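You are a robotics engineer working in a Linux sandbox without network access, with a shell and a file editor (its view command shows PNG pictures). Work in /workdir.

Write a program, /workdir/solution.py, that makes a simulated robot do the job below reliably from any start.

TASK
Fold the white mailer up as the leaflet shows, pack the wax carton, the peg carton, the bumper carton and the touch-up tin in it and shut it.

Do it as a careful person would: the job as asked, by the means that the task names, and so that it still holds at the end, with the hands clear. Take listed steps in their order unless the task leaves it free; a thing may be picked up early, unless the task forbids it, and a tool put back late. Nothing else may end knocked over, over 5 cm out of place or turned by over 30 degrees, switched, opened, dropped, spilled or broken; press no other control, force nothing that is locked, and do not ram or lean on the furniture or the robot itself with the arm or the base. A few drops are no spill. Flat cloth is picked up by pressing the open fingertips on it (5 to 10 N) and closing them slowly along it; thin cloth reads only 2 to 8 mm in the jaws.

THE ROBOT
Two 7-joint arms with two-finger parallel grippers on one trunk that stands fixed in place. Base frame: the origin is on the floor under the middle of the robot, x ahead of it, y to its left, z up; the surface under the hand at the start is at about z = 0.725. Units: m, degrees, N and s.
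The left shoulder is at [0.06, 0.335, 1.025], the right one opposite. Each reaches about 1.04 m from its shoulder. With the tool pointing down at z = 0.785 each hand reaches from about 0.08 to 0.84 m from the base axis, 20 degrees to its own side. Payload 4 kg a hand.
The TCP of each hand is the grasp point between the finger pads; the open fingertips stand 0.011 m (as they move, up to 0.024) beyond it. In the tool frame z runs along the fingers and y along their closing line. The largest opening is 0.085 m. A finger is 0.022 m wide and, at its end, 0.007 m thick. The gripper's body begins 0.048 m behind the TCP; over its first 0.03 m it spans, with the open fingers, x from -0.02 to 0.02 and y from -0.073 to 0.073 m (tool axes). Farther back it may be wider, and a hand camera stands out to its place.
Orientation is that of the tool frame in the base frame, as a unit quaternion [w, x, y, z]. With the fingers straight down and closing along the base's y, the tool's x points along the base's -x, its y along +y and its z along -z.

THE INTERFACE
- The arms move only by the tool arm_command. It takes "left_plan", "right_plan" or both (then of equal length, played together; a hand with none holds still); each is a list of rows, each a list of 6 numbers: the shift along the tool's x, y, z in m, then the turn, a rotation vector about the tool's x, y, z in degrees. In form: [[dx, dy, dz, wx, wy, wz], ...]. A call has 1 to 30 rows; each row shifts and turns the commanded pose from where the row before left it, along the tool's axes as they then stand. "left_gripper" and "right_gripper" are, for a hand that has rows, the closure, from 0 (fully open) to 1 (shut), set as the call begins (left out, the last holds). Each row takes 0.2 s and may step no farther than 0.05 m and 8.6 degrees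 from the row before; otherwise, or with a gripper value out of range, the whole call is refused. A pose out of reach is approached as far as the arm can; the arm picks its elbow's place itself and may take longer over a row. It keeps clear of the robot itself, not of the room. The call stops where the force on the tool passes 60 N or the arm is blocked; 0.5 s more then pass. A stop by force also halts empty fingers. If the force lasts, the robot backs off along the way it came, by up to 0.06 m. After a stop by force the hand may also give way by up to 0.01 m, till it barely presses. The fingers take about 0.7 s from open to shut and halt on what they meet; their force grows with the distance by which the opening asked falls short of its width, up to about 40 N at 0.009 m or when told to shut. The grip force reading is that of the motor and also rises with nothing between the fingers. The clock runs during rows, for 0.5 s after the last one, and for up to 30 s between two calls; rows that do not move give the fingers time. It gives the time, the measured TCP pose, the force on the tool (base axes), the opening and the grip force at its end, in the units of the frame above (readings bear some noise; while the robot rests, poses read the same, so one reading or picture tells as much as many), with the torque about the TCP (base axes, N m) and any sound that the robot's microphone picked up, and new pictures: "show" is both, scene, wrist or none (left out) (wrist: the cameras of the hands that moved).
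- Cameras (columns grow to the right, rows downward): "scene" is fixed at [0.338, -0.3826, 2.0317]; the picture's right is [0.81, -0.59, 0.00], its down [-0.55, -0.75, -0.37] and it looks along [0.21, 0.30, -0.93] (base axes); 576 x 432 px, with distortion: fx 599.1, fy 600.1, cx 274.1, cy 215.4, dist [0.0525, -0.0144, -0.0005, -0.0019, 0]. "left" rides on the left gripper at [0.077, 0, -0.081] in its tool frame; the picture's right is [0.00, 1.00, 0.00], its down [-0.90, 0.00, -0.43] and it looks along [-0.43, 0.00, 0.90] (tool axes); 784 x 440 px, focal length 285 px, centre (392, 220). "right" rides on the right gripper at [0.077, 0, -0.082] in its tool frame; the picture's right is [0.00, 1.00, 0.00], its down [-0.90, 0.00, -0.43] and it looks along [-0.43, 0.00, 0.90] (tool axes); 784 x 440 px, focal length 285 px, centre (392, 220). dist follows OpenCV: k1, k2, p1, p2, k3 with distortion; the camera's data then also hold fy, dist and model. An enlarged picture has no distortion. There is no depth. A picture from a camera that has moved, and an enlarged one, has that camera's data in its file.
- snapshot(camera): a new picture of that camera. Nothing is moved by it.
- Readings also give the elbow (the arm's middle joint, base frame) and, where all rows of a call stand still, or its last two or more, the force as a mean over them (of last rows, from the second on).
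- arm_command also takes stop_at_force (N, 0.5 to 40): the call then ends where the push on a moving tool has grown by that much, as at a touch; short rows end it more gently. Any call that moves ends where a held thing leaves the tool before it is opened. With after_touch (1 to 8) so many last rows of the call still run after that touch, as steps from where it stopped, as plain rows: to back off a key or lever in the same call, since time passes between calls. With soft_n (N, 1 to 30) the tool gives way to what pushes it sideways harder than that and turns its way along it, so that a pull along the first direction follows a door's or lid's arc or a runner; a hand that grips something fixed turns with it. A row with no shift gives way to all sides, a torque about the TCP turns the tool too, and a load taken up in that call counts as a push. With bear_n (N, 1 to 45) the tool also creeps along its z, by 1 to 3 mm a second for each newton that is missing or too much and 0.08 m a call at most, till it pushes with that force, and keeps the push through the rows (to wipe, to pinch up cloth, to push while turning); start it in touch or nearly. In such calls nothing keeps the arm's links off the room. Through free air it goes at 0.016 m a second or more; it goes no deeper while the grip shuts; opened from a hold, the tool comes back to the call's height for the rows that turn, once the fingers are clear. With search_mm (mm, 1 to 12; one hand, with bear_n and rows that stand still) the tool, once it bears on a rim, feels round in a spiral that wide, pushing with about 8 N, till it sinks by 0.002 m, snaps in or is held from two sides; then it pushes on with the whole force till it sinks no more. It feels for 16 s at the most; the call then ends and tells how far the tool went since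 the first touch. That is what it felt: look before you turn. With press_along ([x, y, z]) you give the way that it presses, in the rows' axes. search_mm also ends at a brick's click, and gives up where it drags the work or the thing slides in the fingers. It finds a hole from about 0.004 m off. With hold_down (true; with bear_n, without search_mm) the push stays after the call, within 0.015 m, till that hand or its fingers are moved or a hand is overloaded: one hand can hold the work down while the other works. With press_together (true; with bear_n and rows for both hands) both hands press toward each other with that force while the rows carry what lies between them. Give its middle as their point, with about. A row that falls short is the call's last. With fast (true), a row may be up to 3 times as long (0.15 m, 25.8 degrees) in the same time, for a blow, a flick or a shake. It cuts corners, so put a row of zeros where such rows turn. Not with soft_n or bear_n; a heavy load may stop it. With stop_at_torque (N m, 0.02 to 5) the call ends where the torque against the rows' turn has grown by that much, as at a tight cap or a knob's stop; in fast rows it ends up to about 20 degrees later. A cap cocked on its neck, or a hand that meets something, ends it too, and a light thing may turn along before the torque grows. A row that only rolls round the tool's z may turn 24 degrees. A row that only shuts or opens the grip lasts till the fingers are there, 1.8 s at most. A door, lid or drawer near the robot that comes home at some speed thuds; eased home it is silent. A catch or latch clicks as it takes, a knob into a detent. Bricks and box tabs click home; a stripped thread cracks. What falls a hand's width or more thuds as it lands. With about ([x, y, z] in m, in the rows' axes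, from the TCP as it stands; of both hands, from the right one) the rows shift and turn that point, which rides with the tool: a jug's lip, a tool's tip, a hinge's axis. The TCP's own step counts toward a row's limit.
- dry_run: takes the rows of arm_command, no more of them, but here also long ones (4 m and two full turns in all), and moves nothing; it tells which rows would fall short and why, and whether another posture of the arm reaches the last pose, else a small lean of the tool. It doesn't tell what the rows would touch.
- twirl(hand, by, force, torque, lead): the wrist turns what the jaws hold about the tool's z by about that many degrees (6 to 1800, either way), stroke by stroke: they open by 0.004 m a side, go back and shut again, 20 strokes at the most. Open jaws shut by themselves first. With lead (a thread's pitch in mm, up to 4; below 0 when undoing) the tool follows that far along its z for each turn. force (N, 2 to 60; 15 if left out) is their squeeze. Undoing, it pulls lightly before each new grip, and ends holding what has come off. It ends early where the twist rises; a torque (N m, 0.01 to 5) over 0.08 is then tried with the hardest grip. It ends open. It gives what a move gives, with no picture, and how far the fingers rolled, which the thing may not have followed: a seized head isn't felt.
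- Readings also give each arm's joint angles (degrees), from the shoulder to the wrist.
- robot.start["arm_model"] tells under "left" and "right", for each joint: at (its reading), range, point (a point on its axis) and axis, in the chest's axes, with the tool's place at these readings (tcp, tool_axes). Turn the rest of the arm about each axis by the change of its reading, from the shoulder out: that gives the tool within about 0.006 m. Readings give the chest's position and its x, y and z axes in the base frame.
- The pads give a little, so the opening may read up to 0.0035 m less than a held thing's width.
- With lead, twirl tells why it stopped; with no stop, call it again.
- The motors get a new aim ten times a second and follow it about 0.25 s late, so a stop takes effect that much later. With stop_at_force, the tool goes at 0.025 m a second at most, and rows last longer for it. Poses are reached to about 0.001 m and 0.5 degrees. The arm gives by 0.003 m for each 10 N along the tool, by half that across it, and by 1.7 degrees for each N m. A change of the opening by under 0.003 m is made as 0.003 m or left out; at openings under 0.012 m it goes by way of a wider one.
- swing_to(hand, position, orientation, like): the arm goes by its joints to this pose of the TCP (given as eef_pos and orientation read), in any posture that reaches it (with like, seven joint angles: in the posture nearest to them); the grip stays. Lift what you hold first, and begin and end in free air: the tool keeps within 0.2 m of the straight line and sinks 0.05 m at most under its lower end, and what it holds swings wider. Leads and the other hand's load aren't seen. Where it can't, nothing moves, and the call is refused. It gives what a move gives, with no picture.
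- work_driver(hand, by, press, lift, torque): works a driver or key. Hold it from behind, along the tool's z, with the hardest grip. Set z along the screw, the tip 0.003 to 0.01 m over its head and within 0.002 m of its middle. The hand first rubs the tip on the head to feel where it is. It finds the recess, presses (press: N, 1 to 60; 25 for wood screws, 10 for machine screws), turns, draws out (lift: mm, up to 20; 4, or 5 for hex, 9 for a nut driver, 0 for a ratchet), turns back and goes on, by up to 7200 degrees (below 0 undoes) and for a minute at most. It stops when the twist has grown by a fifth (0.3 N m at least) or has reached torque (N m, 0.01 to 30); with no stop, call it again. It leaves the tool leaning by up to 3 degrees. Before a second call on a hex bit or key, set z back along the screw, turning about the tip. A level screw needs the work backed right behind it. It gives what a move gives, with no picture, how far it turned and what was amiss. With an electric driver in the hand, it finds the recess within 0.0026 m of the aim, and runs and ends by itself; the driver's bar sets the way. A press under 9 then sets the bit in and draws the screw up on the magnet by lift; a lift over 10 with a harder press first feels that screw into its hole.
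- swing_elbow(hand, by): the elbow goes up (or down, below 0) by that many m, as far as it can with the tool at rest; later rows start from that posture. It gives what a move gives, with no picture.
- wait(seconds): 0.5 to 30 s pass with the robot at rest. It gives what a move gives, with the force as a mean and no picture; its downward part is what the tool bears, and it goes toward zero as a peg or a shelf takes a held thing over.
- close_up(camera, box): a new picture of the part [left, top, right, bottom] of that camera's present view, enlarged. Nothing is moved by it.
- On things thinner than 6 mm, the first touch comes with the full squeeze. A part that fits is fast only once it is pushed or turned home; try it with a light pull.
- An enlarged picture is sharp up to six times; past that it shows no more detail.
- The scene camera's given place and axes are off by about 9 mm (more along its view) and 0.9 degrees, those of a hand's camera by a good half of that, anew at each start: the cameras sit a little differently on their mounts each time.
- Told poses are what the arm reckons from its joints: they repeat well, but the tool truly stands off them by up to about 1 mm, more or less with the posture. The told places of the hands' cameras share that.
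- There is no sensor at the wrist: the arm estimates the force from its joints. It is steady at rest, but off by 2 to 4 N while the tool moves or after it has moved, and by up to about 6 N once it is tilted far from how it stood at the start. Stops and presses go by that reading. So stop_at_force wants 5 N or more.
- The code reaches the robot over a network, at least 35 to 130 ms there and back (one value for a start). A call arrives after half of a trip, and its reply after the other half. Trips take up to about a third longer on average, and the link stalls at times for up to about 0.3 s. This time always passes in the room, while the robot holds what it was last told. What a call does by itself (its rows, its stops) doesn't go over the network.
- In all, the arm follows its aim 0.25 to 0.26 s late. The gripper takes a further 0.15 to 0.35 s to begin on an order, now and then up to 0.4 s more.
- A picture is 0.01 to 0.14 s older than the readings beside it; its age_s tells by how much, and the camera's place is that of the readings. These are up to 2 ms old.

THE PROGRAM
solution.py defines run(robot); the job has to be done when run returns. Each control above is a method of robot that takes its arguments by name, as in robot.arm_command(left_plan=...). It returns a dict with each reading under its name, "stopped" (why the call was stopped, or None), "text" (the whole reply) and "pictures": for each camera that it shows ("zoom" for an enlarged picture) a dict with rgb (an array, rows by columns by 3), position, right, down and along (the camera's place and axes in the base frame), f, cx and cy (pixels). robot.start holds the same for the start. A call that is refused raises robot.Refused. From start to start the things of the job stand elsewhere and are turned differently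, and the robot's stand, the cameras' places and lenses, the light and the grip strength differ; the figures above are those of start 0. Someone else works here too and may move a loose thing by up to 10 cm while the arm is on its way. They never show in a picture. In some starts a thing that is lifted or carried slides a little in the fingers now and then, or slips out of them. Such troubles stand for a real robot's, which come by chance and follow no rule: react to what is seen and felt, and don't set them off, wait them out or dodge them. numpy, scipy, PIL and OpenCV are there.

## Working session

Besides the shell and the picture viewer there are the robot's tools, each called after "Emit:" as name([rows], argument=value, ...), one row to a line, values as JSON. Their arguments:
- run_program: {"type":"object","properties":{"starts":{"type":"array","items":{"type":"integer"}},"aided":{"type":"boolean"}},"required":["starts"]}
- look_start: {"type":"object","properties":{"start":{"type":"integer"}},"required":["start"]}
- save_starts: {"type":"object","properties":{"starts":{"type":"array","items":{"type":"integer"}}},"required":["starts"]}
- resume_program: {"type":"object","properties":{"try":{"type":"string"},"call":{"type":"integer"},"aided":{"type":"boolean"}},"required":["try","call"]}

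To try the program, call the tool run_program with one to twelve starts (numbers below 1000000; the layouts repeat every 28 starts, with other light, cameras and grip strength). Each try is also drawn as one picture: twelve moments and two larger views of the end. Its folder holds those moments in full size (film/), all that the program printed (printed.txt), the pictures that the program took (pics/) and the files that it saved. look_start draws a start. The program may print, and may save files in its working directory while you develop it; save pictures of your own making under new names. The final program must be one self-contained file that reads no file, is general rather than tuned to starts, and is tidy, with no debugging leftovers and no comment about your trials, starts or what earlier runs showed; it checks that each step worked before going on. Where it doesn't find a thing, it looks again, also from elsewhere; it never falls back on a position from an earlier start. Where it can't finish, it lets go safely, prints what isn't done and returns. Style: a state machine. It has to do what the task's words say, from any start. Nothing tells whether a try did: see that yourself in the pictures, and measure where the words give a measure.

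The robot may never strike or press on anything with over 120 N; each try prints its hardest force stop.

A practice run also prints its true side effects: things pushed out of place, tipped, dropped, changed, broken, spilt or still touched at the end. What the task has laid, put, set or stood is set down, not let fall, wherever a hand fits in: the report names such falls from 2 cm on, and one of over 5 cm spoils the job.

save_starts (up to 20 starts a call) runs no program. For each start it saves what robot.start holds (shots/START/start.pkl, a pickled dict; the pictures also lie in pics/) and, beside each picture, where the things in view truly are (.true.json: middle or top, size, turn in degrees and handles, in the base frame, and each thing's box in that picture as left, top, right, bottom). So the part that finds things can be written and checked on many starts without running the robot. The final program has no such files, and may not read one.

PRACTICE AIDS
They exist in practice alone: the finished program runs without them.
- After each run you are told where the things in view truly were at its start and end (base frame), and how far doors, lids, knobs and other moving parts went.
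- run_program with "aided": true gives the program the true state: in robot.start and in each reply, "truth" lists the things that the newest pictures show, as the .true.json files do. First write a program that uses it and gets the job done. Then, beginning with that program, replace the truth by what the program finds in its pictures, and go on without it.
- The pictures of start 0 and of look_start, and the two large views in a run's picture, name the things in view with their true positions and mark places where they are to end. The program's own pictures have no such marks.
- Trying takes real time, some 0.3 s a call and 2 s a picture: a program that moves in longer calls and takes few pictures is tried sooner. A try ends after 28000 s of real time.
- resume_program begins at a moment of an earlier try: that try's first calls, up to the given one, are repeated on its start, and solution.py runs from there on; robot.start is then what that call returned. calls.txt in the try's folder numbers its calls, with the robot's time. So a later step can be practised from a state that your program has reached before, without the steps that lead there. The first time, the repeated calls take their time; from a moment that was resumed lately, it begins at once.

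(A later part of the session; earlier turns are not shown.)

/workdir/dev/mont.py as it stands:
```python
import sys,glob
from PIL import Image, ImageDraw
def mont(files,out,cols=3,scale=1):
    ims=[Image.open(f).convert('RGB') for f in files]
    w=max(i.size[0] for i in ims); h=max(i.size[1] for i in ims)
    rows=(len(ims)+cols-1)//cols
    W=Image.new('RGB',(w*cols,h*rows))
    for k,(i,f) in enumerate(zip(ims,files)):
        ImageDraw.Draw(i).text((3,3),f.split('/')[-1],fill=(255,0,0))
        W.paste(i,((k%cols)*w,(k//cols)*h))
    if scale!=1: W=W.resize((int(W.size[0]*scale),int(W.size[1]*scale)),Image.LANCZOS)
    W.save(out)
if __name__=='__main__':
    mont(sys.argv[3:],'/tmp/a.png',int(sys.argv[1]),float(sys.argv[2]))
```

```bash
cd /workdir/dev; cat p1.py aided.py job.py
```

```text
# ---------------------------------------------------------------- moving the blank and the four things

WORK = pose((520, 0, TABLE), spin((0, 0, -90)))


def yaw_of(T):
    return math.degrees(math.atan2(T[1, 0], T[0, 0]))


def offset(A, B):
    """How far apart two frames are, in mm and in degrees."""
    return np.linalg.norm(row(A, B).reshape(2, 3), axis=1)


def blank_way(M):
    """The frames that the flat blank goes through to the work place, turning about its middle."""
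    turn = yaw_of(np.linalg.inv(M) @ WORK)
    start, goal = apply(M, (0, 90, 0)), apply(WORK, (0, 90, 0))
    count = math.ceil(max(abs(turn) / 5, np.linalg.norm(goal - start) / 12, 1))
    middle = lambda share: start + (goal - start) * share - (abs(turn) / 7 * sin(180 * share), 0, 0)
    return [placed(spin((0, 0, turn * share)) @ M[:3, :3], middle(share), (0, 90, 0)) for share in np.linspace(0, 1, count + 1)], turn


def slide_blank(arms, M):
    """Press the open fingertips on the blank's base and slide it to the work place."""
    way, turn = blank_way(M)
    side = -1 if M[1, 3] > 0 else 1
    hand = HAND_OF[side]
    first = -side * max(0, side * turn - 15)
    grip = np.linalg.inv(M) @ tip_at(spin((0, 0, first)) @ UPRIGHT, apply(M, (0, 15, 3)), 60)
    arms.travel({hand: raised(M @ grip, 60), HAND_OF[-side]: pose((420, side * 330, 1020), UPRIGHT)}, widths={hand: 60})
    arms.move(hand, raised(M @ grip, 3), rest=1)
    arms.move(hand, raised(M @ grip, -9), step=5, rest=1); rep('on')
    arms.move(hand, *[raised(F @ grip, -9) for F in way], rest=1); rep('there')
    arms.move(hand, raised(WORK @ grip, 2), step=2)
    arms.move(hand, raised(WORK @ grip, 100))


class Item:
    """A thing to pack: its size, the side it lies on, where it is set down in the box and how far it is then slid."""

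    def __init__(self, name, size, place, slide=0):
        self.name, self.size, self.place, self.slide = name, size, place, slide
        self.round = size[0] == size[1]
        self.radius = size[0] / 2 if self.round else math.hypot(*size[:2]) / 2
        self.frame = None

    @property
    def side(self):
        return -1 if self.frame[1, 3] > 0 else 1


def the_items():
    return [Item('wax carton', (90, 40, 17), (-30, 4), -38), Item('peg carton', (70, 45, 20), (28, 4), 37.5),
            Item('bumper carton', (60, 50, 18), (-2.5, 29)), Item('touch-up tin', (50, 50, 25), (-2.5, -29))]


def reaches(hand, T):
    return np.linalg.norm(apply(T, (0, 0, -310)) - (*SHOULDER[hand], 1025)) < 722


def item_grip(width, turn, pitch, roll):
    """A grip in the item's frame (on the table, x along it), leaning about the closing line and across it."""
    R = spin((0, 0, turn)) @ spin((roll, 0, 0)) @ spin((0, pitch, 0)) @ axes((0, 0, -1), (1, 0, 0))
    return tip_at(R, (0, 0, 3.5 + 11 * abs(sin(pitch)) + (width / 2 + 6.8) * abs(sin(roll))), width)


def choose_grip(item):
    """The grip that the arm reaches with the least lean, as (width, turn, pitch, roll)."""
    hand = HAND_OF[item.side]
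    turns = [(item.size[1], turn) for turn in (range(0, 360, 15) if item.round else (0, 180))]
    if not item.round and item.size[0] < 65:
        turns += [(item.size[0], 90), (item.size[0], 270)]

    def cost(grip):
        T = item.frame @ item_grip(*grip)
        yaw = abs(Arms.tilt_and_yaw(hand, T)[3])
        return (abs(grip[2]) + 4 * abs(grip[3]) + 2 * (grip[0] - item.size[1]) + yaw / 60 + 5 * (yaw > 290)
                + 1000 * (not reaches(hand, raised(T, 80))))

    return min(((*turn, pitch, roll) for turn in turns for pitch in (8, 18, 28, 38, -18, -28, -38) for roll in (0, 5, -5, 9, -9)), key=cost)


def easy(item):
    """Whether the item can go into the box with the grip that it is taken with."""
    width, _, pitch, roll = choose_grip(item)
    return (width, pitch, roll) == (item.size[1], 8, 0)


def in_the_way(point, radius, M):
    """Whether a thing at `point` is where the blank will slide or the hands will work."""
    def near(F, boxes, margin):
        x, y, _ = apply(np.linalg.inv(F), point)
        return any(math.hypot(max(abs(x) - half, 0), max(low - y, y - high, 0)) < radius + margin for half, low, high in boxes)
    return (near(WORK, ((305, -150, 160), (235, 0, 330)), 0)
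            or any(near(F, ((254, -69, 69), (169, -135, 260), (94, 0, 327)), 8) for F in blank_way(M)[0]))


def parking_place(item, items, M):
    """The nearest free spot beside the work place."""
    spots = [np.array([x, -item.side * y, TABLE]) for x in range(510, 761, 15) for y in range(290, 451, 10)]
    free = [spot for spot in spots if not in_the_way(spot, item.radius + 8, M)
            and all(np.linalg.norm(spot - other.frame[:3, 3]) > item.radius + other.radius + 28 for other in items if other is not item)]
    if not free:
        raise Trouble(f'there is no room for the {item.name}')
    return min(free, key=lambda spot: np.linalg.norm(spot - item.frame[:3, 3]))


def set_down(arms, hand, T, width):
    arms.move(hand, raised(T, 10), step=20)
    arms.move(hand, T, step=4, rest=1); rep('down')
    arms.move(hand, T, width=width + 8, rest=3)
    arms.move(hand, raised(T, 35), step=15)


def slide_aside(arms, hand, M, item):
    """Push an item that lies in the box toward a side wall, where the open hand has no room."""
    way = np.sign(item.slide)
    start = item.place[0] - way * (item.size[1] / 2 + 11)
    at = lambda x, z: M @ tip_at(leaning(0, 0, -90), (start + x, item.place[1], z))
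    arms.move(hand, at(-way * 12, 45), width=0, rest=3)
    arms.move(hand, at(-way * 12, 8), at(item.slide, 8), at(item.slide - way * 6, 8), step=10); rep('slid')


def viewpoint(camera, target, azimuth):
    """Tool pose whose camera stands at `camera`, on the side `azimuth` of the hand, and sees `target` clear of the fingers."""
    return placed(axes(np.subtract(target, camera), heading(azimuth)) @ spin((0, 11, 0)), camera, (77, 0, -81))


class Eyes:
    def __init__(self, arms):
        self.arms, self.folds, self.things = arms, collections.defaultdict(float), {}

    def shoot(self, goals, tag):
        self.arms.travel(goals, rest=1)
        for hand in goals: self.note(self.arms.robot.snapshot(camera=hand), tag)

    def note(self, r, tag):
        for t in r['truth']:
            self.things[t['name']] = t
            if 'now' in t: self.folds[t['name'][13:]] = t['now']
        if thing(r, 'white mailer'): self.frame = true_frame(r)
        record(tag, r)

    def place(self, item):
        k = self.things[item.name]; F = pose((k['centre'][0] * 1000, k['centre'][1] * 1000, TABLE), spin((0, 0, k['yaw'])))
        item.frame = F if item.frame is None else pose(F[:3, 3], item.frame[:3, :3]) if item.round else min((F, F @ pose(R=spin((0, 0, 180)))), key=lambda G: offset(G, item.frame)[1])

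    def survey(self, items):
        arms = self.arms; self.items = items
        arms.follow({hand: [raised(arms.aim[hand], 30)] for hand in HANDS}, widths={hand: OPEN for hand in HANDS})
        for camera, target, azimuth in (((380, 200, 1250), (620, 100, 725), 180), ((600, 130, 1150), (600, 30, 725), -90), ((700, 170, 1130), (600, 30, 725), 0)):
            self.shoot({hand: viewpoint(np.multiply(camera, (1, g, 1)), np.multiply(target, (1, g, 1)), azimuth * g) for hand, g in (('left', 1), ('right', -1))}, 'survey')
        self.look()
        for item in items: self.place(item)

    def look(self):
        self.shoot({HAND_OF[side]: WORK @ viewpoint((side * 135, -150, 400), (0, 20, 40), -90) for side in (-1, 1)}, 'look')
        report(self)
        for item in self.items:
            if item.name in self.things: self.place(item)

    def find(self, item, hand):
        self.note(self.arms.robot.snapshot(camera=hand), 'find ' + item.name); self.place(item)

    def inside(self, item):
        x, y, _ = apply(np.linalg.inv(self.frame), item.frame[:3, 3])
        return abs(x) < 100 and abs(y) < 65


# ---------------------------------------------------------------- the job

class Job:
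    """A state machine: each state looks, does one step if it is still needed, and names the state that follows."""

    def __init__(self, robot):
        self.arms = Arms(robot)
        self.eyes = Eyes(self.arms)
        self.items = the_items()
        self.packed = []
        self.tries = collections.Counter()

    @property
    def M(self):
        return self.eyes.frame

    def attempt(self, what, most=3):
        self.tries[what] += 1; log('==', what, self.tries[what])
        if self.tries[what] > most:
            raise GiveUp(what)

    def run(self):
        state = self.survey
        while state:
            try:
                state = state()
            except Trouble as trouble:
                log('!! TROUBLE', trouble)
                self.attempt('trouble', 4)
                self.withdraw()
                self.eyes.look()

    def withdraw(self):
        arms = self.arms
        now = {hand: arms.pose(hand) for hand in HANDS}
        arms.follow({hand: [T] for hand, T in now.items()}, step=8)
        arms.follow({hand: [T] for hand, T in now.items()}, widths={hand: max(42, arms.width(hand) + 8) for hand in HANDS}, rest=3)
        arms.follow({hand: [backed(T, 60), raised(backed(T, 60), max(0, 900 - T[2, 3]))] for hand, T in now.items()}, step=20)

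    def survey(self):
        self.attempt('survey')
        self.eyes.survey(self.items)
        return self.clear_way

    def take(self, item, height):
        """Look at an item from close by, grip it and lift it; gives the hand and its grip."""
        arms = self.arms
        for _ in range(4):
            hand, grip, seen = HAND_OF[item.side], choose_grip(item), item.frame
            arms.travel({hand: raised(seen @ item_grip(*grip), 80)}, widths={hand: min(grip[0] + 28, 84)})
            self.eyes.find(item, hand)
            if max(offset(seen, item.frame)) < 8:
                break
        else:
            raise Trouble(f'the {item.name} does not keep its place')
        T = item.frame @ item_grip(*grip)
        arms.move(hand, raised(T, 30), T, step=20, rest=1)
        arms.move(hand, T, width=grip[0] - 5, rest=4); rep(f'grip {grip}')
        arms.move(hand, raised(T, 10), raised(T, height), step=15); rep('up')
        self.check_held(item, hand, grip)
        return hand, grip

    def check_held(self, item, hand, grip):
        if self.arms.width(hand) < grip[0] - 4.5:
            raise Trouble(f'the {item.name} is not in the fingers')

    def park(self, item):
        self.attempt('park ' + item.name, 4)
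        hand, grip = self.take(item, 45)
        held = item_grip(*grip)
        place = pose(parking_place(item, self.items, self.M))
        place = min((place @ pose(R=spin((0, 0, turn))) for turn in range(0, 360, 90) if reaches(hand, raised(place @ pose(R=spin((0, 0, turn))) @ held, 45))),
                    key=lambda F: abs(F[1, 0]) * 1000 * (not item.round) + abs(Arms.tilt_and_yaw(hand, F @ held)[3]))
        self.arms.travel({hand: raised(place @ held, 45)})
        self.check_held(item, hand, grip)
        set_down(self.arms, hand, place @ held, grip[0])
        self.arms.move(hand, raised(place @ held, 110))
        item.frame = place

    def clear_way(self):
        for item in sorted(self.items, key=lambda item: -abs(item.frame[1, 3])):
            if in_the_way(item.frame[:3, 3], item.radius, self.M) or not easy(item):
                self.park(item)
                return self.clear_way
        self.eyes.look()
        return self.square_up

    def square_up(self):
        distance, angle = offset(self.M, WORK)
        if distance < 12 and angle < 3:
            return self.back_wall
        self.attempt('slide the blank', 4)
        slide_blank(self.arms, self.M)
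        self.eyes.look()
        return self.square_up

    def back_wall(self):
        folds = self.eyes.folds
        if folds['back wall'] > 65:
            return self.front_wall
        if folds['right lid wing'] < 25:
            self.attempt('lift wing')
            lift_wing(self.arms, self.M)
        else:
            self.attempt('raise the back wall', 1)
            raise_back(self.arms, self.M, folds['right lid wing'])
        self.eyes.look()
        return self.back_wall

    def front_wall(self):
        if self.eyes.folds['front wall'] > 65:
            return self.ears
        self.attempt('raise the front wall')
        raise_front(self.arms, self.M)
        self.eyes.look()
        return self.front_wall

    def ears(self):
        for side in (1, -1):
            ends = [end for end, name in ((1, 'back'), (-1, 'front')) if self.eyes.folds[f'{HAND_OF[side]} {name} ear'] < 65]
            if ends:
                self.attempt(f'fold the {HAND_OF[side]} ears', 2)
                fold_ears(self.arms, self.M, side, ends)
                self.eyes.look()
                return self.ears
        return self.lift_sides

    def lift_sides(self):
        for side in (1, -1):
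            if self.eyes.folds[HAND_OF[side] + ' outer wall'] < 25:
                self.attempt(f'lift the {HAND_OF[side]} side')
                lift_side(self.arms, self.M, side)
                self.eyes.look()
                return self.lift_sides
        draw_upright(self.arms, self.M, -1, 90 - self.eyes.folds['front wall'])
        leave_wall(self.arms, 'right')
        self.eyes.look()
        return self.roll_sides

    def roll_sides(self):
        folds = self.eyes.folds
        for side in (-1, 1):
            if folds[HAND_OF[side] + ' wall top'] + folds[HAND_OF[side] + ' inner wall'] < 170:
                self.attempt(f'roll the {HAND_OF[side]} side in', 1)
                if side < 0:
                    roll_left(self.arms, self.M, 90 - folds['back wall'])
                else:
                    roll_right(self.arms, self.M)
                self.eyes.look()
                return self.roll_sides
        return self.pack

    def pack(self):
        item = next((item for item in self.items if not self.eyes.inside(item)), None)
        if item is None:
            return self.wings
        self.attempt('pack the ' + item.name, 4)
        arms, M = self.arms, self.M
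        gate = lambda R: pose(apply(M, (item.side * 300, -30, 125)), R)
        arms.travel({HAND_OF[item.side]: gate((item.frame @ item_grip(*choose_grip(item)))[:3, :3])})
        hand, grip = self.take(item, 45)
        P = M @ pose((*item.place, 3), spin((0, 0, -90))) @ item_grip(grip[0], 0, grip[2], 0)
        arms.travel({hand: raised(gate(P[:3, :3]), -55)})
        arms.move(hand, gate(P[:3, :3]), raised(P, 95))
        self.check_held(item, hand, grip)
        set_down(arms, hand, P, grip[0])
        if item.slide:
            slide_aside(arms, hand, M, item)
        arms.move(hand, shifted(arms.aim[hand], M[:3, :3] @ (0, -10, 110)), step=25)
        self.eyes.look()
        return self.pack

    def wings(self):
        folds = self.eyes.folds
        for side in (-1, 1):
            if folds[HAND_OF[side] + ' lid wing'] < 88:
                self.attempt(f'fold the {HAND_OF[side]} wing', 2)
                fold_wing(self.arms, self.M, side, folds['lid'], 182)
                self.eyes.look()
                return self.wings
        return self.tuck

    def tuck(self):
        if self.eyes.folds['tuck flap'] > 40:
            return self.lid
        self.attempt('fold the tuck flap', 2)
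        bend_tuck(self.arms, self.M, self.eyes.folds['lid'])
        self.eyes.look()
        return self.tuck

    def lid(self):
        if self.eyes.folds['lid'] > 86:
            return None
        self.attempt('shut the lid', 1)
        shut_lid(self.arms, self.M, self.eyes.folds['lid'])
        self.eyes.look()
        return self.lid


def run(robot):
    try:
        Job(robot).run()
    except GiveUp as what:
        print('not done:', what)
```

```bash
cd /workdir/dev; cat mk.sh last.sh show.sh res.py; cat lib0.py | head -80; ls ../runs | tail -12; ls ../runs/039_start8; cat ../runs/039_start8/log.txt; echo; cat ../runs/039_start3/log.txt
```

```text
#!/bin/bash
cd /workdir/dev; cat "$@" > ../solution.py; python3 -m py_compile ../solution.py && echo built
#!/bin/bash
ls -d /workdir/runs/* | sort -V | tail -1
#!/bin/bash
# show.sh [N last zooms] [cols] [scale]
cd /workdir/dev; d=$(./last.sh); echo $d; cat $d/log.txt; rm -f /tmp/a.png; python3 mont.py ${2:-4} ${3:-0.5} $(ls $d/pics/*_zoom.png | tail -${1:-12}) 2>/dev/null
"""res.py RUN CALL -> r.py with the aims at that call"""
import sys,json,glob
d=glob.glob(f'/workdir/runs/{int(sys.argv[1]):03d}_*')[0]; n=int(sys.argv[2])
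t=[float(l.split()[1]) for l in open(d+'/calls.txt') if l.split()[0]==str(n)][0]
A=[json.loads(l) for l in open(d+'/aims.txt')]; a=[x for x in A if x[0]<=t+.06][-1]
open('/workdir/dev/r.py','w').write(f'RESUME={a[1]}\n'); print(d,t,a[0])
import json, time, math
import numpy as np, cv2
from scipy.spatial.transform import Rotation as Rot
np.set_printoptions(precision=4, suppress=True, linewidth=160)
HANDS=('left','right')
def unit(v):
    v=np.asarray(v,float); return v/np.linalg.norm(v)
def rot(axis,deg): return Rot.from_rotvec(unit(axis)*math.radians(deg)).as_matrix()
def pose(p,R):
    T=np.eye(4); T[:3,:3]=R; T[:3,3]=p; return T
def frame(z,y):
    z=unit(z); y=np.asarray(y,float); y=unit(y-z*(y@z)); return np.column_stack([np.cross(y,z),y,z])
def frame_zx(z,x):
    z=unit(z); x=np.asarray(x,float); x=unit(x-z*(x@z)); return np.column_stack([x,np.cross(z,x),z])
def q2R(q): return Rot.from_quat([q[1],q[2],q[3],q[0]]).as_matrix()
def R2q(R):
    q=Rot.from_matrix(R).as_quat(); return [float(q[3]),float(q[0]),float(q[1]),float(q[2])]
def row(A,B):
    d=A[:3,:3].T@(B[:3,3]-A[:3,3]); w=np.degrees(Rot.from_matrix(A[:3,:3].T@B[:3,:3]).as_rotvec())
    return [float(v) for v in (*d,*w)]
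def blend(A,B,s):
    w=Rot.from_matrix(A[:3,:3].T@B[:3,:3]).as_rotvec()
    return pose(A[:3,3]+(B[:3,3]-A[:3,3])*s, A[:3,:3]@Rot.from_rotvec(w*s).as_matrix())
def nsteps(A,B,step,turn):
    r=row(A,B); return max(1,math.ceil(np.linalg.norm(r[:3])/step-1e-6),math.ceil(np.linalg.norm(r[3:])/turn-1e-6))
class Bot:
    def __init__(s,robot):
        s.r=robot; s.last=robot.start; s.truth=robot.start.get('truth')
        s.cmd={h:s.meas(h) for h in HANDS}; s.arm=arms(robot.start) if 'arm_model' in robot.start else None
    def meas(s,h): return pose(s.last[h+'_eef_pos'],q2R(s.last[h+'_orientation']))
    def took(s,r):
        if 'left_eef_pos' in r: s.last=r
        if r.get('truth'): s.truth=r['truth']
        return r
    def move(s,left=None,right=None,step=0.04,turn=8,grip=None,show=None,hold=0,**kw):
        way={h:([w] if isinstance(w,np.ndarray) and w.ndim==2 else list(w)) for h,w in (('left',left),('right',right)) if w is not None}
        n=max(len(w) for w in way.values())
        pts={h:[] for h in way}; cur={h:s.cmd[h] for h in way}
        for i in range(n):
            tg={h:w[min(i,len(w)-1)] for h,w in way.items()}
            k=max(nsteps(cur[h],tg[h],step,turn) for h in way)
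            for h in way:
                pts[h]+=[blend(cur[h],tg[h],(j+1)/k) for j in range(k)]; cur[h]=tg[h]
        for h in way: pts[h]+=[pts[h][-1]]*hold
        N=len(next(iter(pts.values())))
        for i in range(0,N,30):
            a=dict(kw)
            for h in way:
                seq=[s.cmd[h]]+pts[h][i:i+30]
                a[h+'_plan']=[row(x,y) for x,y in zip(seq,seq[1:])]
                if grip and h in grip and i==0: a[h+'_gripper']=grip[h]
            if show and i+30>=N: a['show']=show
            r=s.took(s.r.arm_command(**a))
            for h in way: s.cmd[h]=pts[h][min(i+29,N-1)]
            if r['stopped']:
                log('  stopped:',r['stopped'][:70])
                for h in way: s.cmd[h]=s.meas(h)
                break
        return r
    def err(s,h): return np.array(row(s.cmd[h],s.meas(h)))
    def thing(s,n):
        for t in s.truth or []:
            if t['name']==n: return t
    def angles(s):
        return {t['name'].replace('white mailer ',''):t['now'] for t in s.truth or [] if 'now' in t}
def project(pic,P):
    d=np.asarray(P,float)-pic['position']; x=d@pic['right']/(d@pic['along']); y=d@pic['down']/(d@pic['along'])
    if 'dist' in pic:
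        k1,k2,p1,p2,k3=pic['dist']; r2=x*x+y*y; g=1+k1*r2+k2*r2**2+k3*r2**3
        x,y=x*g+2*p1*x*y+p2*(r2+2*x*x), y*g+p1*(r2+2*y*y)+2*p2*x*y
    return np.stack([pic['cx']+pic['f']*x,pic['cy']+pic.get('fy',pic['f'])*y],-1)
DOWN=frame([0,0,-1],[0,1,0])
class Arm:
    def __init__(s,model,chest):
        s.at=np.radians(model['at']); s.lim=np.radians(model['range'])
        s.pt=np.array(model['point'])+chest; s.ax=np.array([unit(a) for a in model['axis']])
        s.T0=pose(np.array(model['tcp'])+chest,Rot.from_matrix(np.array(model['tool_axes']).T).as_matrix())
        s.K=np.array([[[0,-a[2],a[1]],[a[2],0,-a[0]],[-a[1],a[0],0]] for a in s.ax]); s.K2=s.K@s.K
    def fk(s,q):
        d=q-s.at; Rs=np.eye(3)+np.sin(d)[:,None,None]*s.K+(1-np.cos(d))[:,None,None]*s.K2
030_start15
031_start15
032_start15
033_start15
034_start15
035_start15
036_start15
037_start15
039_start12
039_start22
039_start3
039_start8
aims.txt
calls.txt
data.pk
film
film.png
log.txt
pics
printed.txt
solution.py
== survey 1
16 LOOK 689.0 -15.0 62.0 
== park wax carton 1
  22 grip (40, 180, 8, 0) | l:w39.2/12 
  24 up | l:w39.2/12 
  28 down | l:w39.2/12 
35 LOOK 689.0 -15.0 62.0 
== slide the blank 1
  42 on | r:w61.9 d[1,-1,-8] F[0,-1,11] 
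STOP stopped in row 7 (right hand): the held thing left the tool; the commanded pose 
  51 there | r:w61.9/7 d[-5,-4,-8] F[10,-1,17] 
STOP stopped in row 5 (right hand): the held thing left the tool; the commanded pose 
61 LOOK 608.0 -40.0 50.0 
== slide the blank 2
  67 on | r:w60.8/4 d[1,0,-9] F[2,-4,15] 
  75 there | r:w61.2/4 d[-1,-2,-8] F[8,-4,13] 
STOP stopped in row 6 (right hand): the held thing left the tool; the commanded pose 
85 LOOK 585.0 -42.0 45.0 
== slide the blank 3
  91 on | r:w60.8/4 d[1,0,-9] F[4,-3,12] 
  98 there | r:w62.8/3 d[-2,-1,-7] F[5,-4,11] 
STOP stopped in row 6 (right hand): the held thing left the tool; the commanded pose 
108 LOOK 579.0 -43.0 41.0 
== slide the blank 4
  115 on | r:w61.2/4 d[1,1,-9] F[3,-4,16] 
STOP stopped in row 11 (right hand): the held thing left the tool; the commanded pose
  123 there | r:w64.1/4 d[-2,1,-4] F[5,-5,11] 
STOP stopped in row 6 (right hand): the held thing left the tool; the commanded pose 
133 LOOK 577.0 -39.0 38.0 
== slide the blank 5

== survey 1
16 LOOK 614.0 -44.0 -81.0 
== park wax carton 1
  24 grip (40, 0, 8, 0) | l:w39.3/22 
  26 up | l:w39.3/22 
  32 down | l:w39.3/22 
== park peg carton 1
  50 grip (45, 0, 8, 0) | l:w44.5/22 
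  52 up | l:w44.5/22 
  63 down | l:w44.5/23 d[0,0,-5] F[-1,0,6] 
70 LOOK 614.0 -44.0 -81.0 
== slide the blank 1
  76 on | r:w60.0/6 d[1,1,-9] F[3,-6,15] 
STOP stopped in row 6 (right hand): the held thing left the tool; the commanded pose 
  80 there | r:w60.0/3 d[-1,-6,-9] F[4,4,12] 
86 LOOK 532.0 -10.0 -87.0 
== slide the blank 2
  92 on | r:w59.5/5 d[1,-1,-9] F[4,-6,16] 
  93 there | r:w59.5/4 d[-1,-7,-9] F[5,5,15] 
98 LOOK 522.0 -4.0 -88.0 
== lift wing 1
  106 held | l:w0.0/26 d[-4,-9,-26] F[-4,1,30] r:w26.5 
  108 table | l:w0.0/26 d[-4,-9,-26] F[-4,1,31] r:w26.5 
  110 bite | l:w0.0/26 d[-4,-9,-26] F[-4,1,30] r:w26.5 d[-5,-1,-2] F[8,-2,5] 
  111 edge | l:w0.0/26 d[-4,-9,-26] F[-4,0,31] r:w26.5 
  116 wing | l:w0.0/26 d[4,-9,-26] F[-10,0,31] r:w30.0/13 d[66,2,10] F[16,-16,37] 
!! TROUBLE the right hand did not reach its place
== trouble 1
130 LOOK 509.0 25.0 -81.0 
== lift wing 2
  138 held | l:w0.0/26 d[-3,-9,-26] F[-3,1,33] r:w26.0 
  141 table | l:w0.0/26 d[-3,-9,-26] F[-3,1,33] r:w26.0 
  142 bite | l:w0.0/25 d[-3,-9,-26] F[-3,1,33] r:w26.0 
  144 edge | l:w0.0/26 d[-3,-9,-26] F[-3,0,33] r:w26.0 d[3,2,2] 
  149 wing | l:w0.0/26 d[-3,-9,-26] F[-3,1,33] r:w26.0 d[71,7,38] 
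!! TROUBLE the left hand did not reach its place
== trouble 2
163 LOOK 496.0 44.0 -74.0 
== lift wing 3
!! TROUBLE the right hand did not reach its place
== trouble 3
```

```bash
cd /workdir/dev; sed -n 80,152p lib0.py; cat lrun.py; sed -n 1,179p lsim.py
```

```text
        d=q-s.at; Rs=np.eye(3)+np.sin(d)[:,None,None]*s.K+(1-np.cos(d))[:,None,None]*s.K2
        R=np.eye(3); t=np.zeros(3); P=np.empty((7,3)); A=np.empty((7,3))
        for i in range(7):
            P[i]=R@s.pt[i]+t; A[i]=R@s.ax[i]
            R=R@Rs[i]; t=P[i]-R@s.pt[i]
        return pose(t,R)@s.T0,P,A
    def ik(s,T,q,iters=60,pull=0.15):
        q=np.array(q,float); mid=s.lim.mean(1); half=(s.lim[:,1]-s.lim[:,0])/2
        for k in range(iters):
            F,P,A=s.fk(q)
            e=np.r_[T[:3,3]-F[:3,3],0.3*cv2.Rodrigues(T[:3,:3]@F[:3,:3].T)[0].ravel()]
            J=np.vstack([np.cross(A,F[:3,3]-P).T,0.3*A.T])
            Ji=J.T@np.linalg.inv(J@J.T+1e-4*np.eye(6))
            u=(q-mid)/half; dq=Ji@e
            if k<iters-6: dq+=(np.eye(7)-Ji@J)@(-pull*u**7*3)
            m=np.abs(dq).max()
            q=np.clip(q+dq*min(1,0.3/max(m,1e-9)),s.lim[:,0],s.lim[:,1])
            if m<2e-4: break
        return q,np.linalg.norm(e)
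def arms(start): return {h:Arm(start['arm_model'][h],np.array(start['chest position'])) for h in HANDS}
def swing(b,h,T,seeds=()):
    a=b.arm[h]; q0=np.radians(b.last[h+'_joint angles']); best=None
    for q7 in (q0[6],-2.,0.,2.):
        qs=a.at.copy(); qs[6]=q7
        q,e=a.ik(T,qs); mg=np.minimum(q-a.lim[:,0],a.lim[:,1]-q).min()
        c=e*100-min(mg,.5)+.3*np.abs(q-q0)[:6].sum()+(1 if q[5]<0 else 0)
        if best is None or c<best[0]: best=(c,q)
    r=b.took(b.r.swing_to(hand=h,position=[float(v) for v in T[:3,3]],orientation=R2q(T[:3,:3]),like=[float(v) for v in np.degrees(best[1])]))
    b.cmd[h]=T if not r['stopped'] else b.meas(h)
    return r
TABLE=.725
def tipz(w): return float(np.interp(w,[0,.02,.043,.064,.085],[.024,.0238,.0215,.0172,.011]))
LOG=open('log.txt','w')
def log(*a): print(*a,file=LOG,flush=True)
def mailer(b):
    m=b.thing('white mailer'); c=np.array(m['centre']); yaw=m['yaw']
    pts=[];
    ref={'left inner wall':(-.2167,0),'right inner wall':(.2167,0),'left wall top':(-.18,0),'right wall top':(.18,0),'left front ear':(-.135,-.0993),'right front ear':(.135,-.0993)}
    return pose([c[0],c[1],TABLE],rot([0,0,1],yaw))
def at(M,tip,z,x,off=(0,0,.024)):
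    R=frame_zx(z,x); return M@pose(np.array(tip)*1e-3-R@np.array(off),R)
def lean(deg,az):
    t,a=math.radians(deg),math.radians(az); return np.array([-math.sin(t)*math.cos(a),-math.sin(t)*math.sin(a),-math.cos(t)])
def state(b,tag='',cam='scene'):
    b.took(b.r.snapshot(camera=cam)); m=b.thing('white mailer')
    log(tag,m and (m['centre'],m['yaw'],m['tilt']),{k:v for k,v in b.angles().items() if abs(v)>.5},'F',b.last['left_ft_force'],b.last['right_ft_force'])
def zoom(b,M,tag='',c=(0,60,30),w=.24):
    sc=b.scene; P=(M@np.r_[np.array(c)*1e-3,1])[:3]; u=project(sc,P); k=w*sc['f']/((P-sc['position'])@sc['along'])
    box=[max(0,u[0]-k*1.33),max(0,u[1]-k),min(576,u[0]+k*1.33),min(432,u[1]+k)]
    b.took(b.r.close_up(camera='scene',box=[int(v) for v in box])); m=b.thing('white mailer')
    log(tag,m and (m['centre'],m['yaw'],m['tilt']),{k:v for k,v in b.angles().items() if abs(v)>.5},'F',b.last['left_ft_force'],b.last['right_ft_force'])
def tip_in(b,h,M,off=(0,0,.024)): return ((np.linalg.inv(M)@b.meas(h))@np.r_[off,1])[:3]*1000
def shifted(T,d): T=T.copy(); T[:3,3]+=d; return T
def split(h,R):
    z=R[:,2]; ax=np.cross([0,0,-1],z); s=np.linalg.norm(ax)
    tilt=ax/s*math.atan2(s,-z[2]) if s>1e-9 else np.zeros(3)
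    Y=Rot.from_rotvec(-tilt).as_matrix()@R@DOWN.T; yaw=math.degrees(math.atan2(Y[1,0],Y[0,0]))
    return tilt,((yaw+35)%360-35 if h=='left' else (yaw+325)%360-325)
def way(h,A,B,n=None):
    (t0,y0),(t1,y1)=split(h,A[:3,:3]),split(h,B[:3,:3])
    n=n or max(1,math.ceil((abs(y1-y0)+np.degrees(np.linalg.norm(t1-t0)))/8),math.ceil(np.linalg.norm(A[:3,3]-B[:3,3])/.04))
    return [pose(A[:3,3]+(B[:3,3]-A[:3,3])*s,Rot.from_rotvec(t0+(t1-t0)*s).as_matrix()@rot([0,0,1],y0+(y1-y0)*s)@DOWN) for s in np.arange(1,n+1)/n]
def travel(b,left=None,right=None,**kw):
    tg={h:T for h,T in (('left',left),('right',right)) if T is not None}
    n=max(len(way(h,b.cmd[h],T)) for h,T in tg.items())
    r=b.move(**{h:way(h,b.cmd[h],T,n) for h,T in tg.items()},step=.049,turn=8.5,**kw)
    for h in tg:
        e=b.err(h)
        if np.linalg.norm(e[:3])>.004 or np.linalg.norm(e[3:])>2:
            log('SHORT',h,e,b.last[h+'_joint angles'],[l for l in r['text'].split('\n') if 'reach' in l or 'short' in l]); raise SystemExit
    return r
def hold(b,h,n=15):
    return b.move(**{h:b.cmd[h]},hold=3,bear_n=n,hold_down=True,press_along=[float(v) for v in b.cmd[h][:3,:3].T@[0,0,-1]])
import sys,time,pickle,numpy as np,warnings
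warnings.filterwarnings('ignore')
import lsim
def setup(files,**o):
    g={}; exec(compile(''.join(open(f).read() for f in files),'sol','exec'),g); S=lsim.Sim(**o); short=g['short']
    if o.get('load'): S.load(pickle.load(open(f"/tmp/{o['load']}.pk",'rb')))
    def peek(arms,M,tag='',**k):
        r=S.read(); m=r['truth'][0]
        if o.get('quiet') and not tag.startswith('!'): return r
        H=[]
        for k,v in S.hits.items():
            a,_,b=k.partition('>'); a=a.replace('left:','l:').replace('right:','r:') if ':' in a else short(a); b=b if ':' in b or b in('table','base','lid') else short(b)
            if not(a.endswith(':pad') and b in('base','table')): H.append(f'{a}>{b}={v:.0f}' if not k.startswith('CLICK') else k)
        print(tag,'|',*(np.array(m['centre'])*1e3-[0,0,726.5]).round().astype(int),m['yaw'],m['tilt'] or '',' '.join(f"{short(t['name'])}={t['now']:.0f}"+(f'({lo:.0f})' if lo<min(t['now'],was)-4 else '') for t,lo,was in zip(r['truth'][1:],S.lo,g.setdefault('WAS',S.lo*0)) if abs(t['now']-was)>1.5 or lo<was-4 or tag=='M' and abs(t['now'])>2),'|',*H); S.hits.clear(); S.lo=np.array([t['now'] for t in r['truth'][1:]]); g['WAS']=S.lo.copy()
        if o.get('draw'): S.draw(label=tag[:30],**o['draw'])
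        return r
    g['peek']=peek; g['log']=print; g['SIM']=S; g['keep']=lambda n: pickle.dump(S.save(),open(f'/tmp/{n}.pk','wb')); g['OPT']=o
    return g,S
if __name__=='__main__':
    o=eval('dict('+sys.argv[1]+')'); g,S=setup(sys.argv[2:],**o); t=time.time()
    try: g['run'](S)
    finally:
        print('sim',round(S.d.time),'real',round(time.time()-t)); pickle.dump(S.trace,open('/tmp/trace.pk','wb'))
        if S.frames: S.sheet(o.get('cols',4))
"""Local stand-in: hinged card + two floating 2F-85 hands, same API as the robot (no pictures)."""
import mujoco, numpy as np, math, pickle, cv2, collections
from scipy.spatial.transform import Rotation as Rot
TABLE=.725
def rect(x0,x1,y0,y1): return [(x0,y0),(x1,y0),(x1,y1),(x0,y1)]
P={'front wall':('base',(0,-66.6),(-1,0,0),rect(-106.5,106.5,-135,-66.6),213),
   'back wall':('base',(0,66.4),(1,0,0),rect(-106.5,106.5,66.4,134.3),213),
   'lid':('back wall',(0,134.3),(1,0,0),rect(-98.3,98.3,134.3,264),197),
   'tuck flap':('lid',(0,264),(1,0,0),[(-93,264),(93,264),(93,304.5),(86.5,320),(71,326.5),(-71,326.5),(-86.5,320),(-93,304.5)],186)}
for n,s in (('left',-1),('right',1)):
    m=lambda L:[(s*x,y) for x,y in L]
    P[n+' front ear']=('front wall',(s*105,0),(0,-s,0),m([(105,-70),(168.5,-70),(168.5,-117),(143,-131),(105,-133)]),63)
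    P[n+' back ear']=('back wall',(s*105,0),(0,-s,0),m([(105,70),(168.5,70),(168.5,117),(143,131),(105,133)]),63)
    P[n+' lid wing']=('lid',(s*97,0),(0,-s,0),m([(97,137),(120,142),(135,155),(156.6,193),(156.6,239),(97,258)]),121)
    P[n+' outer wall']=('base',(s*108.3,0),(0,-s,0),m(rect(108.3,176.3,-68.3,68.3)),136)
    P[n+' wall top']=(n+' outer wall',(s*176.3,0),(0,-s,0),m(rect(176.3,183,-64.3,64.3)),130)
    P[n+' inner wall']=(n+' wall top',(s*183,0),(0,-s,0),m([(183,-64.3),(249.3,-61),(249.3,61),(183,64.3)]),130)
def mesh(name,poly,z0=0,z1=3):
    return f'<mesh name="{name}" vertex="'+' '.join(f'{x/1e3} {y/1e3} {z/1e3}' for x,y in poly for z in (z0,z1))+'"/>'
def area(p): p=np.array(p,float); return abs(np.cross(p,np.roll(p,-1,0)).sum())/2e6
def link(w):
    dy=(w-.0852)/2*1e3; y=37+dy; return dy,math.sqrt(57.5**2-y*y)-44
def xml(o):
    A=mesh('base',rect(-99.3,99.3,-66.5,66.5))+''.join(mesh(f'rim{g}',rect(g*104.5,g*108.3,-66.5,66.5))+''.join(mesh(f'tab{g}{y}',rect(g*249,g*251.8,y-12,y+12)) for y in(-35,35)) for g in(-1,1))+''.join(mesh(n,v[3]) for n,v in P.items())
    def body(n):
        par,h,ax,poly,L=P[n]; k=o['k']*L/213*(.7 if 'wing' in n else 1)
        return f'<body name="{n}"><joint name="{n}" pos="{h[0]/1e3} {h[1]/1e3} .0015" axis="{ax[0]} {ax[1]} {ax[2]}" stiffness="{k}" damping="{k*.006}" armature="2e-5" frictionloss="{k*.002}" range="{o["rmin"]} 180"/><geom name="{n}" class="card" mesh="{n}" mass="{area(poly)*.45}"/>'+(''.join(f'<geom name="{n} tab{y}" class="card" mesh="tab{1 if "right" in n else -1}{y}" mass="1e-5"/>' for y in(-35,35)) if 'inner' in n else '')+''.join(body(c) for c in P if P[c][0]==n)+'</body>'
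    H=Q=U=''
    for h in ('left','right'):
        H+=f'<body name="{h}" gravcomp="1"><inertial pos="0 0 0" mass="1.5" diaginertia=".01 .01 .01"/>'
        for a,k in zip(np.eye(3),(o['kl'],o['kl'],1300)): H+=f'<joint type="slide" axis="{a[0]} {a[1]} {a[2]}" stiffness="{k}" damping="{k*.05}"/>'
        H+='<joint type="ball" stiffness="34" damping="1.5"/>'
        H+=f'<geom name="{h}:wrist" class="hand" type="cylinder" size=".044 .10" pos="0 0 -.24"/><geom name="{h}:base" class="hand" type="cylinder" size=".0375 .02" pos="0 0 -.12"/><geom name="{h}:palm" class="hand" size=".024 .040 .019" pos="0 0 -.083"/>'
        H+=f'<geom name="{h}:box" class="hand" size=".012 .017 .03" pos="-.045 0 -.112"/><geom name="{h}:cam" class="hand" size=".033 .016 .016" pos=".068 0 -.1"/><geom name="{h}:vision" class="hand" size=".03 .045 .025" pos=".06 0 -.165"/>'
        for f,q in (('+','1 0 0 0'),('-','0 0 0 1')):
            lim='solimplimit=".95 .99 .001" solreflimit=".005 1" axis="1 0 0"'; J='<inertial pos="0 0 0" mass=".02" diaginertia="4e-6 4e-6 4e-6"/>'
            H+=f'''<body pos="0 0 -.1388" quat="{q}"><body pos="0 .0306 .0549" gravcomp="1">{J}<joint name="{h}{f}d" range="0 46" armature=".005" damping=".1" {lim}/><geom name="{h}:driver{f}" class="hand" size=".012 .007" fromto="0 0 0 0 .036 -.004"/>
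<body name="{h}{f}c" pos="0 .0315 -.00376" gravcomp="1">{J}<joint range="-90 0" armature=".001" {lim}/><geom name="{h}:coupler{f}" class="hand" size=".012 .006" fromto="0 0 -.005 0 .0061 .052"/></body></body>
<body pos="0 .0132 .0609" gravcomp="1">{J}<joint range="-17 46" armature=".001" stiffness=".05" springref="150" damping=".00125" axis="1 0 0"/><geom name="{h}:spring{f}" class="hand" size=".0195 .005" fromto="0 0 0 0 .039 .046"/>
<body name="{h}{f}f" pos="0 .055 .0375" gravcomp="1">{J}<joint range="-50 50" armature=".001" pos="0 -.018 .0065" {lim}/><geom name="{h}:knuckle{f}" class="hand" size=".013 .014 .0075" pos="0 -.0082 .0024"/>
<geom name="{h}:pad{f}" class="hand" contype="{10 if f=='+' else 2}" conaffinity="{5 if f=='+' else 13}" friction="{o["mup"]}" priority="1" size=".011 .0034 .01875" pos="0 -.0222 .03227"/><geom name="{h}:back{f}" class="hand" size=".007 .0033 .017" pos="0 -.0156 .028"/></body></body></body>'''
            Q+=f'<connect anchor="0 0 0" body1="{h}{f}f" body2="{h}{f}c" solimp=".95 .99 .001" solref=".005 1"/>'
        Q+=f'<joint joint1="{h}+d" joint2="{h}-d" solimp=".95 .99 .001" solref=".005 1"/>'
        U+=f'<position joint="{h}+d" kp="50" kv="3" forcerange="-4.5 4.5"/>'
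        H+='</body>'
    I=''
    for n,(g,m) in o.get('items',{}).items(): I+=f'<body name="{n}"><freejoint name="{n}"/><geom name="{n}" class="card" {g} mass="{m}"/></body>'
    return f'''<mujoco><option timestep=".002" integrator="implicitfast" cone="elliptic" impratio="10"></option>
<default><geom solref=".004 1" solimp=".95 .99 .001"/><default class="card"><geom type="mesh" friction="{min(o['muc'],o['mut'])}" contype="1" conaffinity="7"/></default><default class="hand"><geom type="box" friction=".5" contype="2" conaffinity="5"/></default></default>
<asset>{A}</asset><worldbody><geom name="table" type="plane" size="2 2 .1" pos="0 0 {TABLE}" friction="{o['mut']}" contype="4" conaffinity="3"/>
<body name="base"><freejoint name="base"/><geom name="base" class="card" mesh="base" mass="{o.get("mb",.015)}"/><geom name="base l" class="card" mesh="rim-1" mass=".0005"/><geom name="base r" class="card" mesh="rim1" mass=".0005"/>{''.join(body(c) for c in P if P[c][0]=='base')}</body>{H}{I}</worldbody><equality>{Q}</equality><actuator>{U}</actuator></mujoco>'''
def wq(R): q=np.zeros(4); mujoco.mju_mat2Quat(q,np.ascontiguousarray(R).ravel()); return q
class Sim:
    class Refused(Exception): pass
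    def __init__(s,centre=(.53,0),yaw=-90,seed=0,**o):
        s.o=o=dict(dict(k=1.0,kl=1450,mup=.8,muc=.4,mut=.38,rmin=-100,set=.563),**o)
        s.m=m=mujoco.MjModel.from_xml_string(xml(o)); s.d=d=mujoco.MjData(m)
        for i in range(m.ngeom):
            for k,v in (('spring',.005),('driver',.007),('coupler',.006)):
                if k in m.geom(i).name: m.geom_size[i,1]=v
        st=pickle.load(open('/workdir/shots/23/start.pkl','rb'))
        a=m.joint('base').qposadr[0]; d.qpos[a:a+7]=[*centre,TABLE,*wq(Rot.from_euler('z',yaw,degrees=True).as_matrix())]
        s.adr=np.array([m.joint(n).qposadr[0] for n in P]); s.rest=np.zeros(len(P)); s.jid=[m.joint(n).id for n in P]; s.k0=m.jnt_stiffness[s.jid].copy(); s.latch={}
        s.set=np.array([o['set'] for n in P]); s.lo=np.zeros(len(P)); s.pk=np.ones(len(P)); s.seen={}; s.n=0; s.H={}; s.cmd={}; s.w={}; s.wt={}; s.bear={}; s.hits=collections.OrderedDict(); s.frames=[]; s.trace=[]; s.dt=.2
        for h in ('left','right'):
            j=m.body(h).jntadr[0]; s.H[h]=m.jnt_qposadr[j]
            T=np.eye(4); T[:3,3]=st[h+'_eef_pos']; q=st[h+'_orientation']; T[:3,:3]=Rot.from_quat([*q[1:],q[0]]).as_matrix(); s.cmd[h]=T
            s.w[h]=s.wt[h]=.0852; s.aim(h,T); d.qpos[s.H[h]:s.H[h]+7]=m.qpos_spring[s.H[h]:s.H[h]+7]; s.fingers(h)
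        s.names=[m.geom(i).name for i in range(m.ngeom)]
        mujoco.mj_forward(m,d); s.start=dict(st,**s.read()); s.start['pictures']=st['pictures']; s.on_row=None
    def aim(s,h,T): a=s.H[h]; s.m.qpos_spring[a:a+3]=T[:3,3]; s.m.qpos_spring[a+3:a+7]=wq(T[:3,:3])
    def width(s,h): return np.linalg.norm(s.d.geom(h+':pad+').xpos-s.d.geom(h+':pad-').xpos)-.0068
    def fingers(s,h): s.d.ctrl[int(h=='right')]=math.atan2(37,44)-math.asin((s.w[h]*500-5.6)/57.5) if s.w[h]>.001 else .9
    def force(s,h):
        a=s.H[h]; return (s.d.qpos[a:a+3]-s.m.qpos_spring[a:a+3])*[s.o['kl'],s.o['kl'],1300]
    def tick(s):
        m,d=s.m,s.d
        for h in s.H:
            s.w[h]+=max(-.0012,min(.0012,s.wt[h]-s.w[h])); s.fingers(h)
        q=d.qpos[s.adr]; g=np.degrees(q); s.lo=np.minimum(s.lo,g); s.pk=pk=np.maximum(s.pk,np.abs(g))
        s.rest=np.clip(s.rest,np.where(g>10,.563*(g-10),g-10),np.where(g<-10,.563*(g+10),np.maximum(g+12,0)))
        M=13*np.tanh(.8*pk/13)*(1-.0025*np.maximum(0,pk-30))
        m.qpos_spring[s.adr]=np.radians(s.rest); m.jnt_stiffness[s.jid]=s.k0*M/np.minimum(pk,.437*pk+5.63)
        for n,g,i in (('left',-1,9),('right',1,15)):
            if q[i]<1.2: continue
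            B=d.body(n+' inner wall'); p=B.xpos+B.xmat.reshape(3,3)@[g*.2518,0,.0015]; Z=d.body('base'); p=Z.xmat.reshape(3,3).T@(p-Z.xpos)
            if n not in s.latch and abs(g*p[0]-.1016)<.002 and p[2]<.0019:
                s.latch[n]=1; s.hits['CLICK '+n]=0
            if n in s.latch:
                for k in (' outer wall',' wall top',' inner wall'): J=m.joint(n+k); m.qpos_spring[J.qposadr[0]]=math.pi/2; J.stiffness[0]=2
        mujoco.mj_step(m,d,5)
        f=np.zeros(6)
        s.n+=1
        if s.n%5: return
        for i,(g1,g2) in enumerate(d.contact.geom.tolist()):
            a,b=s.names[g1],s.names[g2]
            if ':' not in a: a,b=b,a
            if b=='table' and ':' not in a or a=='table' or a[:-1]==b[:-1]: continue
            mujoco.mj_contactForce(m,d,i,f); k=a.rstrip('+-')+'>'+b
            if f[0]>.15: s.hits[k]=max(s.hits.get(k,0),f[0])
    def meas(s,h):
        B=s.d.body(h); T=np.eye(4); T[:3,3]=B.xpos; T[:3,:3]=B.xmat.reshape(3,3); return T
    def read(s,stopped=None):
        r={'stopped':stopped,'text':'','t':s.d.time,'pictures':{}}
        for h in s.H:
            T=s.meas(h); r[h+'_eef_pos']=list(T[:3,3]); r[h+'_orientation']=list(wq(T[:3,:3])); r[h+'_ft_force']=list(s.force(h).round(1)); r[h+'_grip_width']=s.width(h); r[h+'_joint angles']=[0]*7; r[h+'_finger_force']=0
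        B=s.d.body('base'); R=B.xmat.reshape(3,3)
        r['truth']=[{'name':'white mailer','centre':list((B.xpos+R@[0,0,.0015]).round(4)),'yaw':round(math.degrees(math.atan2(R[1,0],R[0,0])),1),'tilt':round(math.degrees(math.acos(min(1,R[2,2]))))}]+[{'name':'white mailer '+n,'now':round(math.degrees(a),1)} for n,a in zip(P,s.d.qpos[s.adr])]
        return r
    def arm_command(s,left_plan=None,right_plan=None,left_gripper=None,right_gripper=None,show=None,bear_n=None,hold_down=False,press_along=None,stop_at_force=None):
        plans={h:p for h,p in (('left',left_plan),('right',right_plan)) if p}
        for h,g in (('left',left_gripper),('right',right_gripper)):
            if g is not None: s.wt[h]=.0852*(1-g)
        for h in plans:
            s.bear.pop(h,None)
            if bear_n: s.bear[h]=(s.cmd[h][:3,:3]@np.array(press_along or [0,0,1.]),bear_n,s.cmd[h].copy())
        def creep(h):
            u,n,_=s.bear[h]; s.cmd[h][:3,3]+=u*max(-2e-4,min(2e-4,(n+s.force(h)@u)*2e-5))
        N=len(next(iter(plans.values()))); f0={h:s.force(h) for h in plans}
        for i in range(N):
            n=int(s.dt*100)
            for h,p in plans.items():
                assert np.linalg.norm(p[i][:3])<=.05001 and np.linalg.norm(p[i][3:])<=8.601
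            R0={h:s.cmd[h][:3,:3].copy() for h in plans}
            dR={h:Rot.from_rotvec(np.radians(p[i][3:])/n).as_matrix() for h,p in plans.items()}
            for k in range(n):
                for h,p in plans.items():
                    s.cmd[h][:3,3]+=R0[h]@np.array(p[i][:3])/n; s.cmd[h][:3,:3]=s.cmd[h][:3,:3]@dR[h]
                for h in s.H:
                    if h in s.bear: creep(h)
                    s.aim(h,s.cmd[h])
                s.tick()
            s.trace.append({h:(s.cmd[h].copy(),s.w[h]) for h in s.H})
            if s.on_row: s.on_row(s)
            for h in plans:
                if np.linalg.norm(s.force(h))>60: s.hits['FORCE '+h]=60
        for k in range(200 if bear_n else 30):
            for h in s.bear: creep(h); s.aim(h,s.cmd[h])
            s.tick()
        if not hold_down:
            for h in plans: s.bear.pop(h,None)
        return s.read()
    def wait(s,seconds):
        for k in range(int(min(seconds,1)*100)): s.tick()
        return s.read()
    def snapshot(s,camera=None): return s.read()
    def close_up(s,**k): return s.read()
    def draw(s,az=-60,el=25,c=(0,30,70),size=(420,340),span=520,label='',hide=()):
        m,d=s.m,s.d; B=d.body('base'); R=B.xmat.reshape(3,3); R=Rot.from_euler('z',math.atan2(R[1,0],R[0,0])).as_matrix()
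        a,e=math.radians(az),math.radians(el); v=-R@np.array([math.cos(e)*math.cos(a),math.cos(e)*math.sin(a),math.sin(e)]); r=np.cross(v,[0,0,1]); r/=np.linalg.norm(r); u=np.cross(v,r)
        C=np.r_[B.xpos[:2],TABLE]+R@np.array(c)/1e3; k=size[0]/span*1e3; img=np.full((size[1],size[0],3),(120,160,190),np.uint8); zb=np.full(img.shape[:2],1e9); yy,xx=np.mgrid[:size[1],:size[0]]
        from scipy.spatial import ConvexHull
        for i in range(1,m.ngeom):
            z=m.geom_size[i]; t=m.geom_type[i]
            if any(k in s.names[i] for k in hide): continue
            if t==7: j=m.geom_dataid[i]; V=m.mesh_vert[m.mesh_vertadr[j]:m.mesh_vertadr[j]+m.mesh_vertnum[j]]
            elif t==5: V=np.array([(z[0]*math.cos(q),z[0]*math.sin(q),g*z[1]) for q in np.arange(12)*math.pi/6 for g in (-1,1)])
            else: V=np.array([(x,y,w) for x in (-1,1) for y in (-1,1) for w in (-1,1)])*z
            W=(V@d.geom_xmat[i].reshape(3,3).T+d.geom_xpos[i]-C)@np.array([r,u,v]).T*k+[size[0]/2,size[1]/2,0]; Hh=ConvexHull(W); n=s.names[i]
            col=np.array((60,60,230) if 'pad' in n else (130,110,90) if n.startswith('left:') else (90,130,90) if ':' in n else (200,240,255) if 'ear' in n or 'wing' in n else (250,250,250))
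            for f,q in zip(Hh.simplices,Hh.equations):
                if q[2]>-1e-3: continue
                M=np.zeros(zb.shape,np.uint8); cv2.fillConvexPoly(M,(W[f,:2]*16).astype(np.int32),1,shift=4); M=M>0
                Z=np.full(zb.shape,1e9); Z[M]=np.clip(-(q[0]*xx[M]+q[1]*yy[M]+q[3])/q[2],W[f,2].min(),W[f,2].max()); M&=Z<zb; zb[M]=Z[M]; img[M]=col*(.45+.55*abs(q[:3]@[.35,.5,.79]))
        cv2.putText(img,label,(3,14),0,.45,(0,0,0),1); s.frames.append(img); return img
    def sheet(s,cols=4,f='/tmp/a.png'):
        F=s.frames+[s.frames[0]*0]*(-len(s.frames)%cols); cv2.imwrite(f,np.vstack([np.hstack(F[i:i+cols]) for i in range(0,len(F),cols)]))
    def put(s,**ang):
        for i,n in enumerate(P):
            k=''.join(w[0] for w in n.split()).upper()
            if k in ang: s.d.qpos[s.adr[i]]=math.radians(ang[k]); s.rest[i]=ang[k]; s.pk[i]=abs(ang[k])/.563+10
        s.lo=np.degrees(s.d.qpos[s.adr]); s.wait(1); s.wait(1)
    def save(s): 
        import copy; return copy.deepcopy((s.d.qpos.copy(),s.m.qpos_spring.copy(),(s.rest,s.pk),s.latch,s.cmd,s.w,s.wt,s.bear))
    def load(s,st):
        import copy; q,sp,(s.rest,s.pk),s.latch,s.cmd,s.w,s.wt,s.bear=copy.deepcopy(st); s.d.qpos[:]=q; s.m.qpos_spring[:]=sp; s.d.qvel[:]=0
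        s.seen={}
        for h in s.H: s.fingers(h)
        mujoco.mj_forward(s.m,s.d); s.start.update({k:v for k,v in s.read().items() if k!='pictures'})
```

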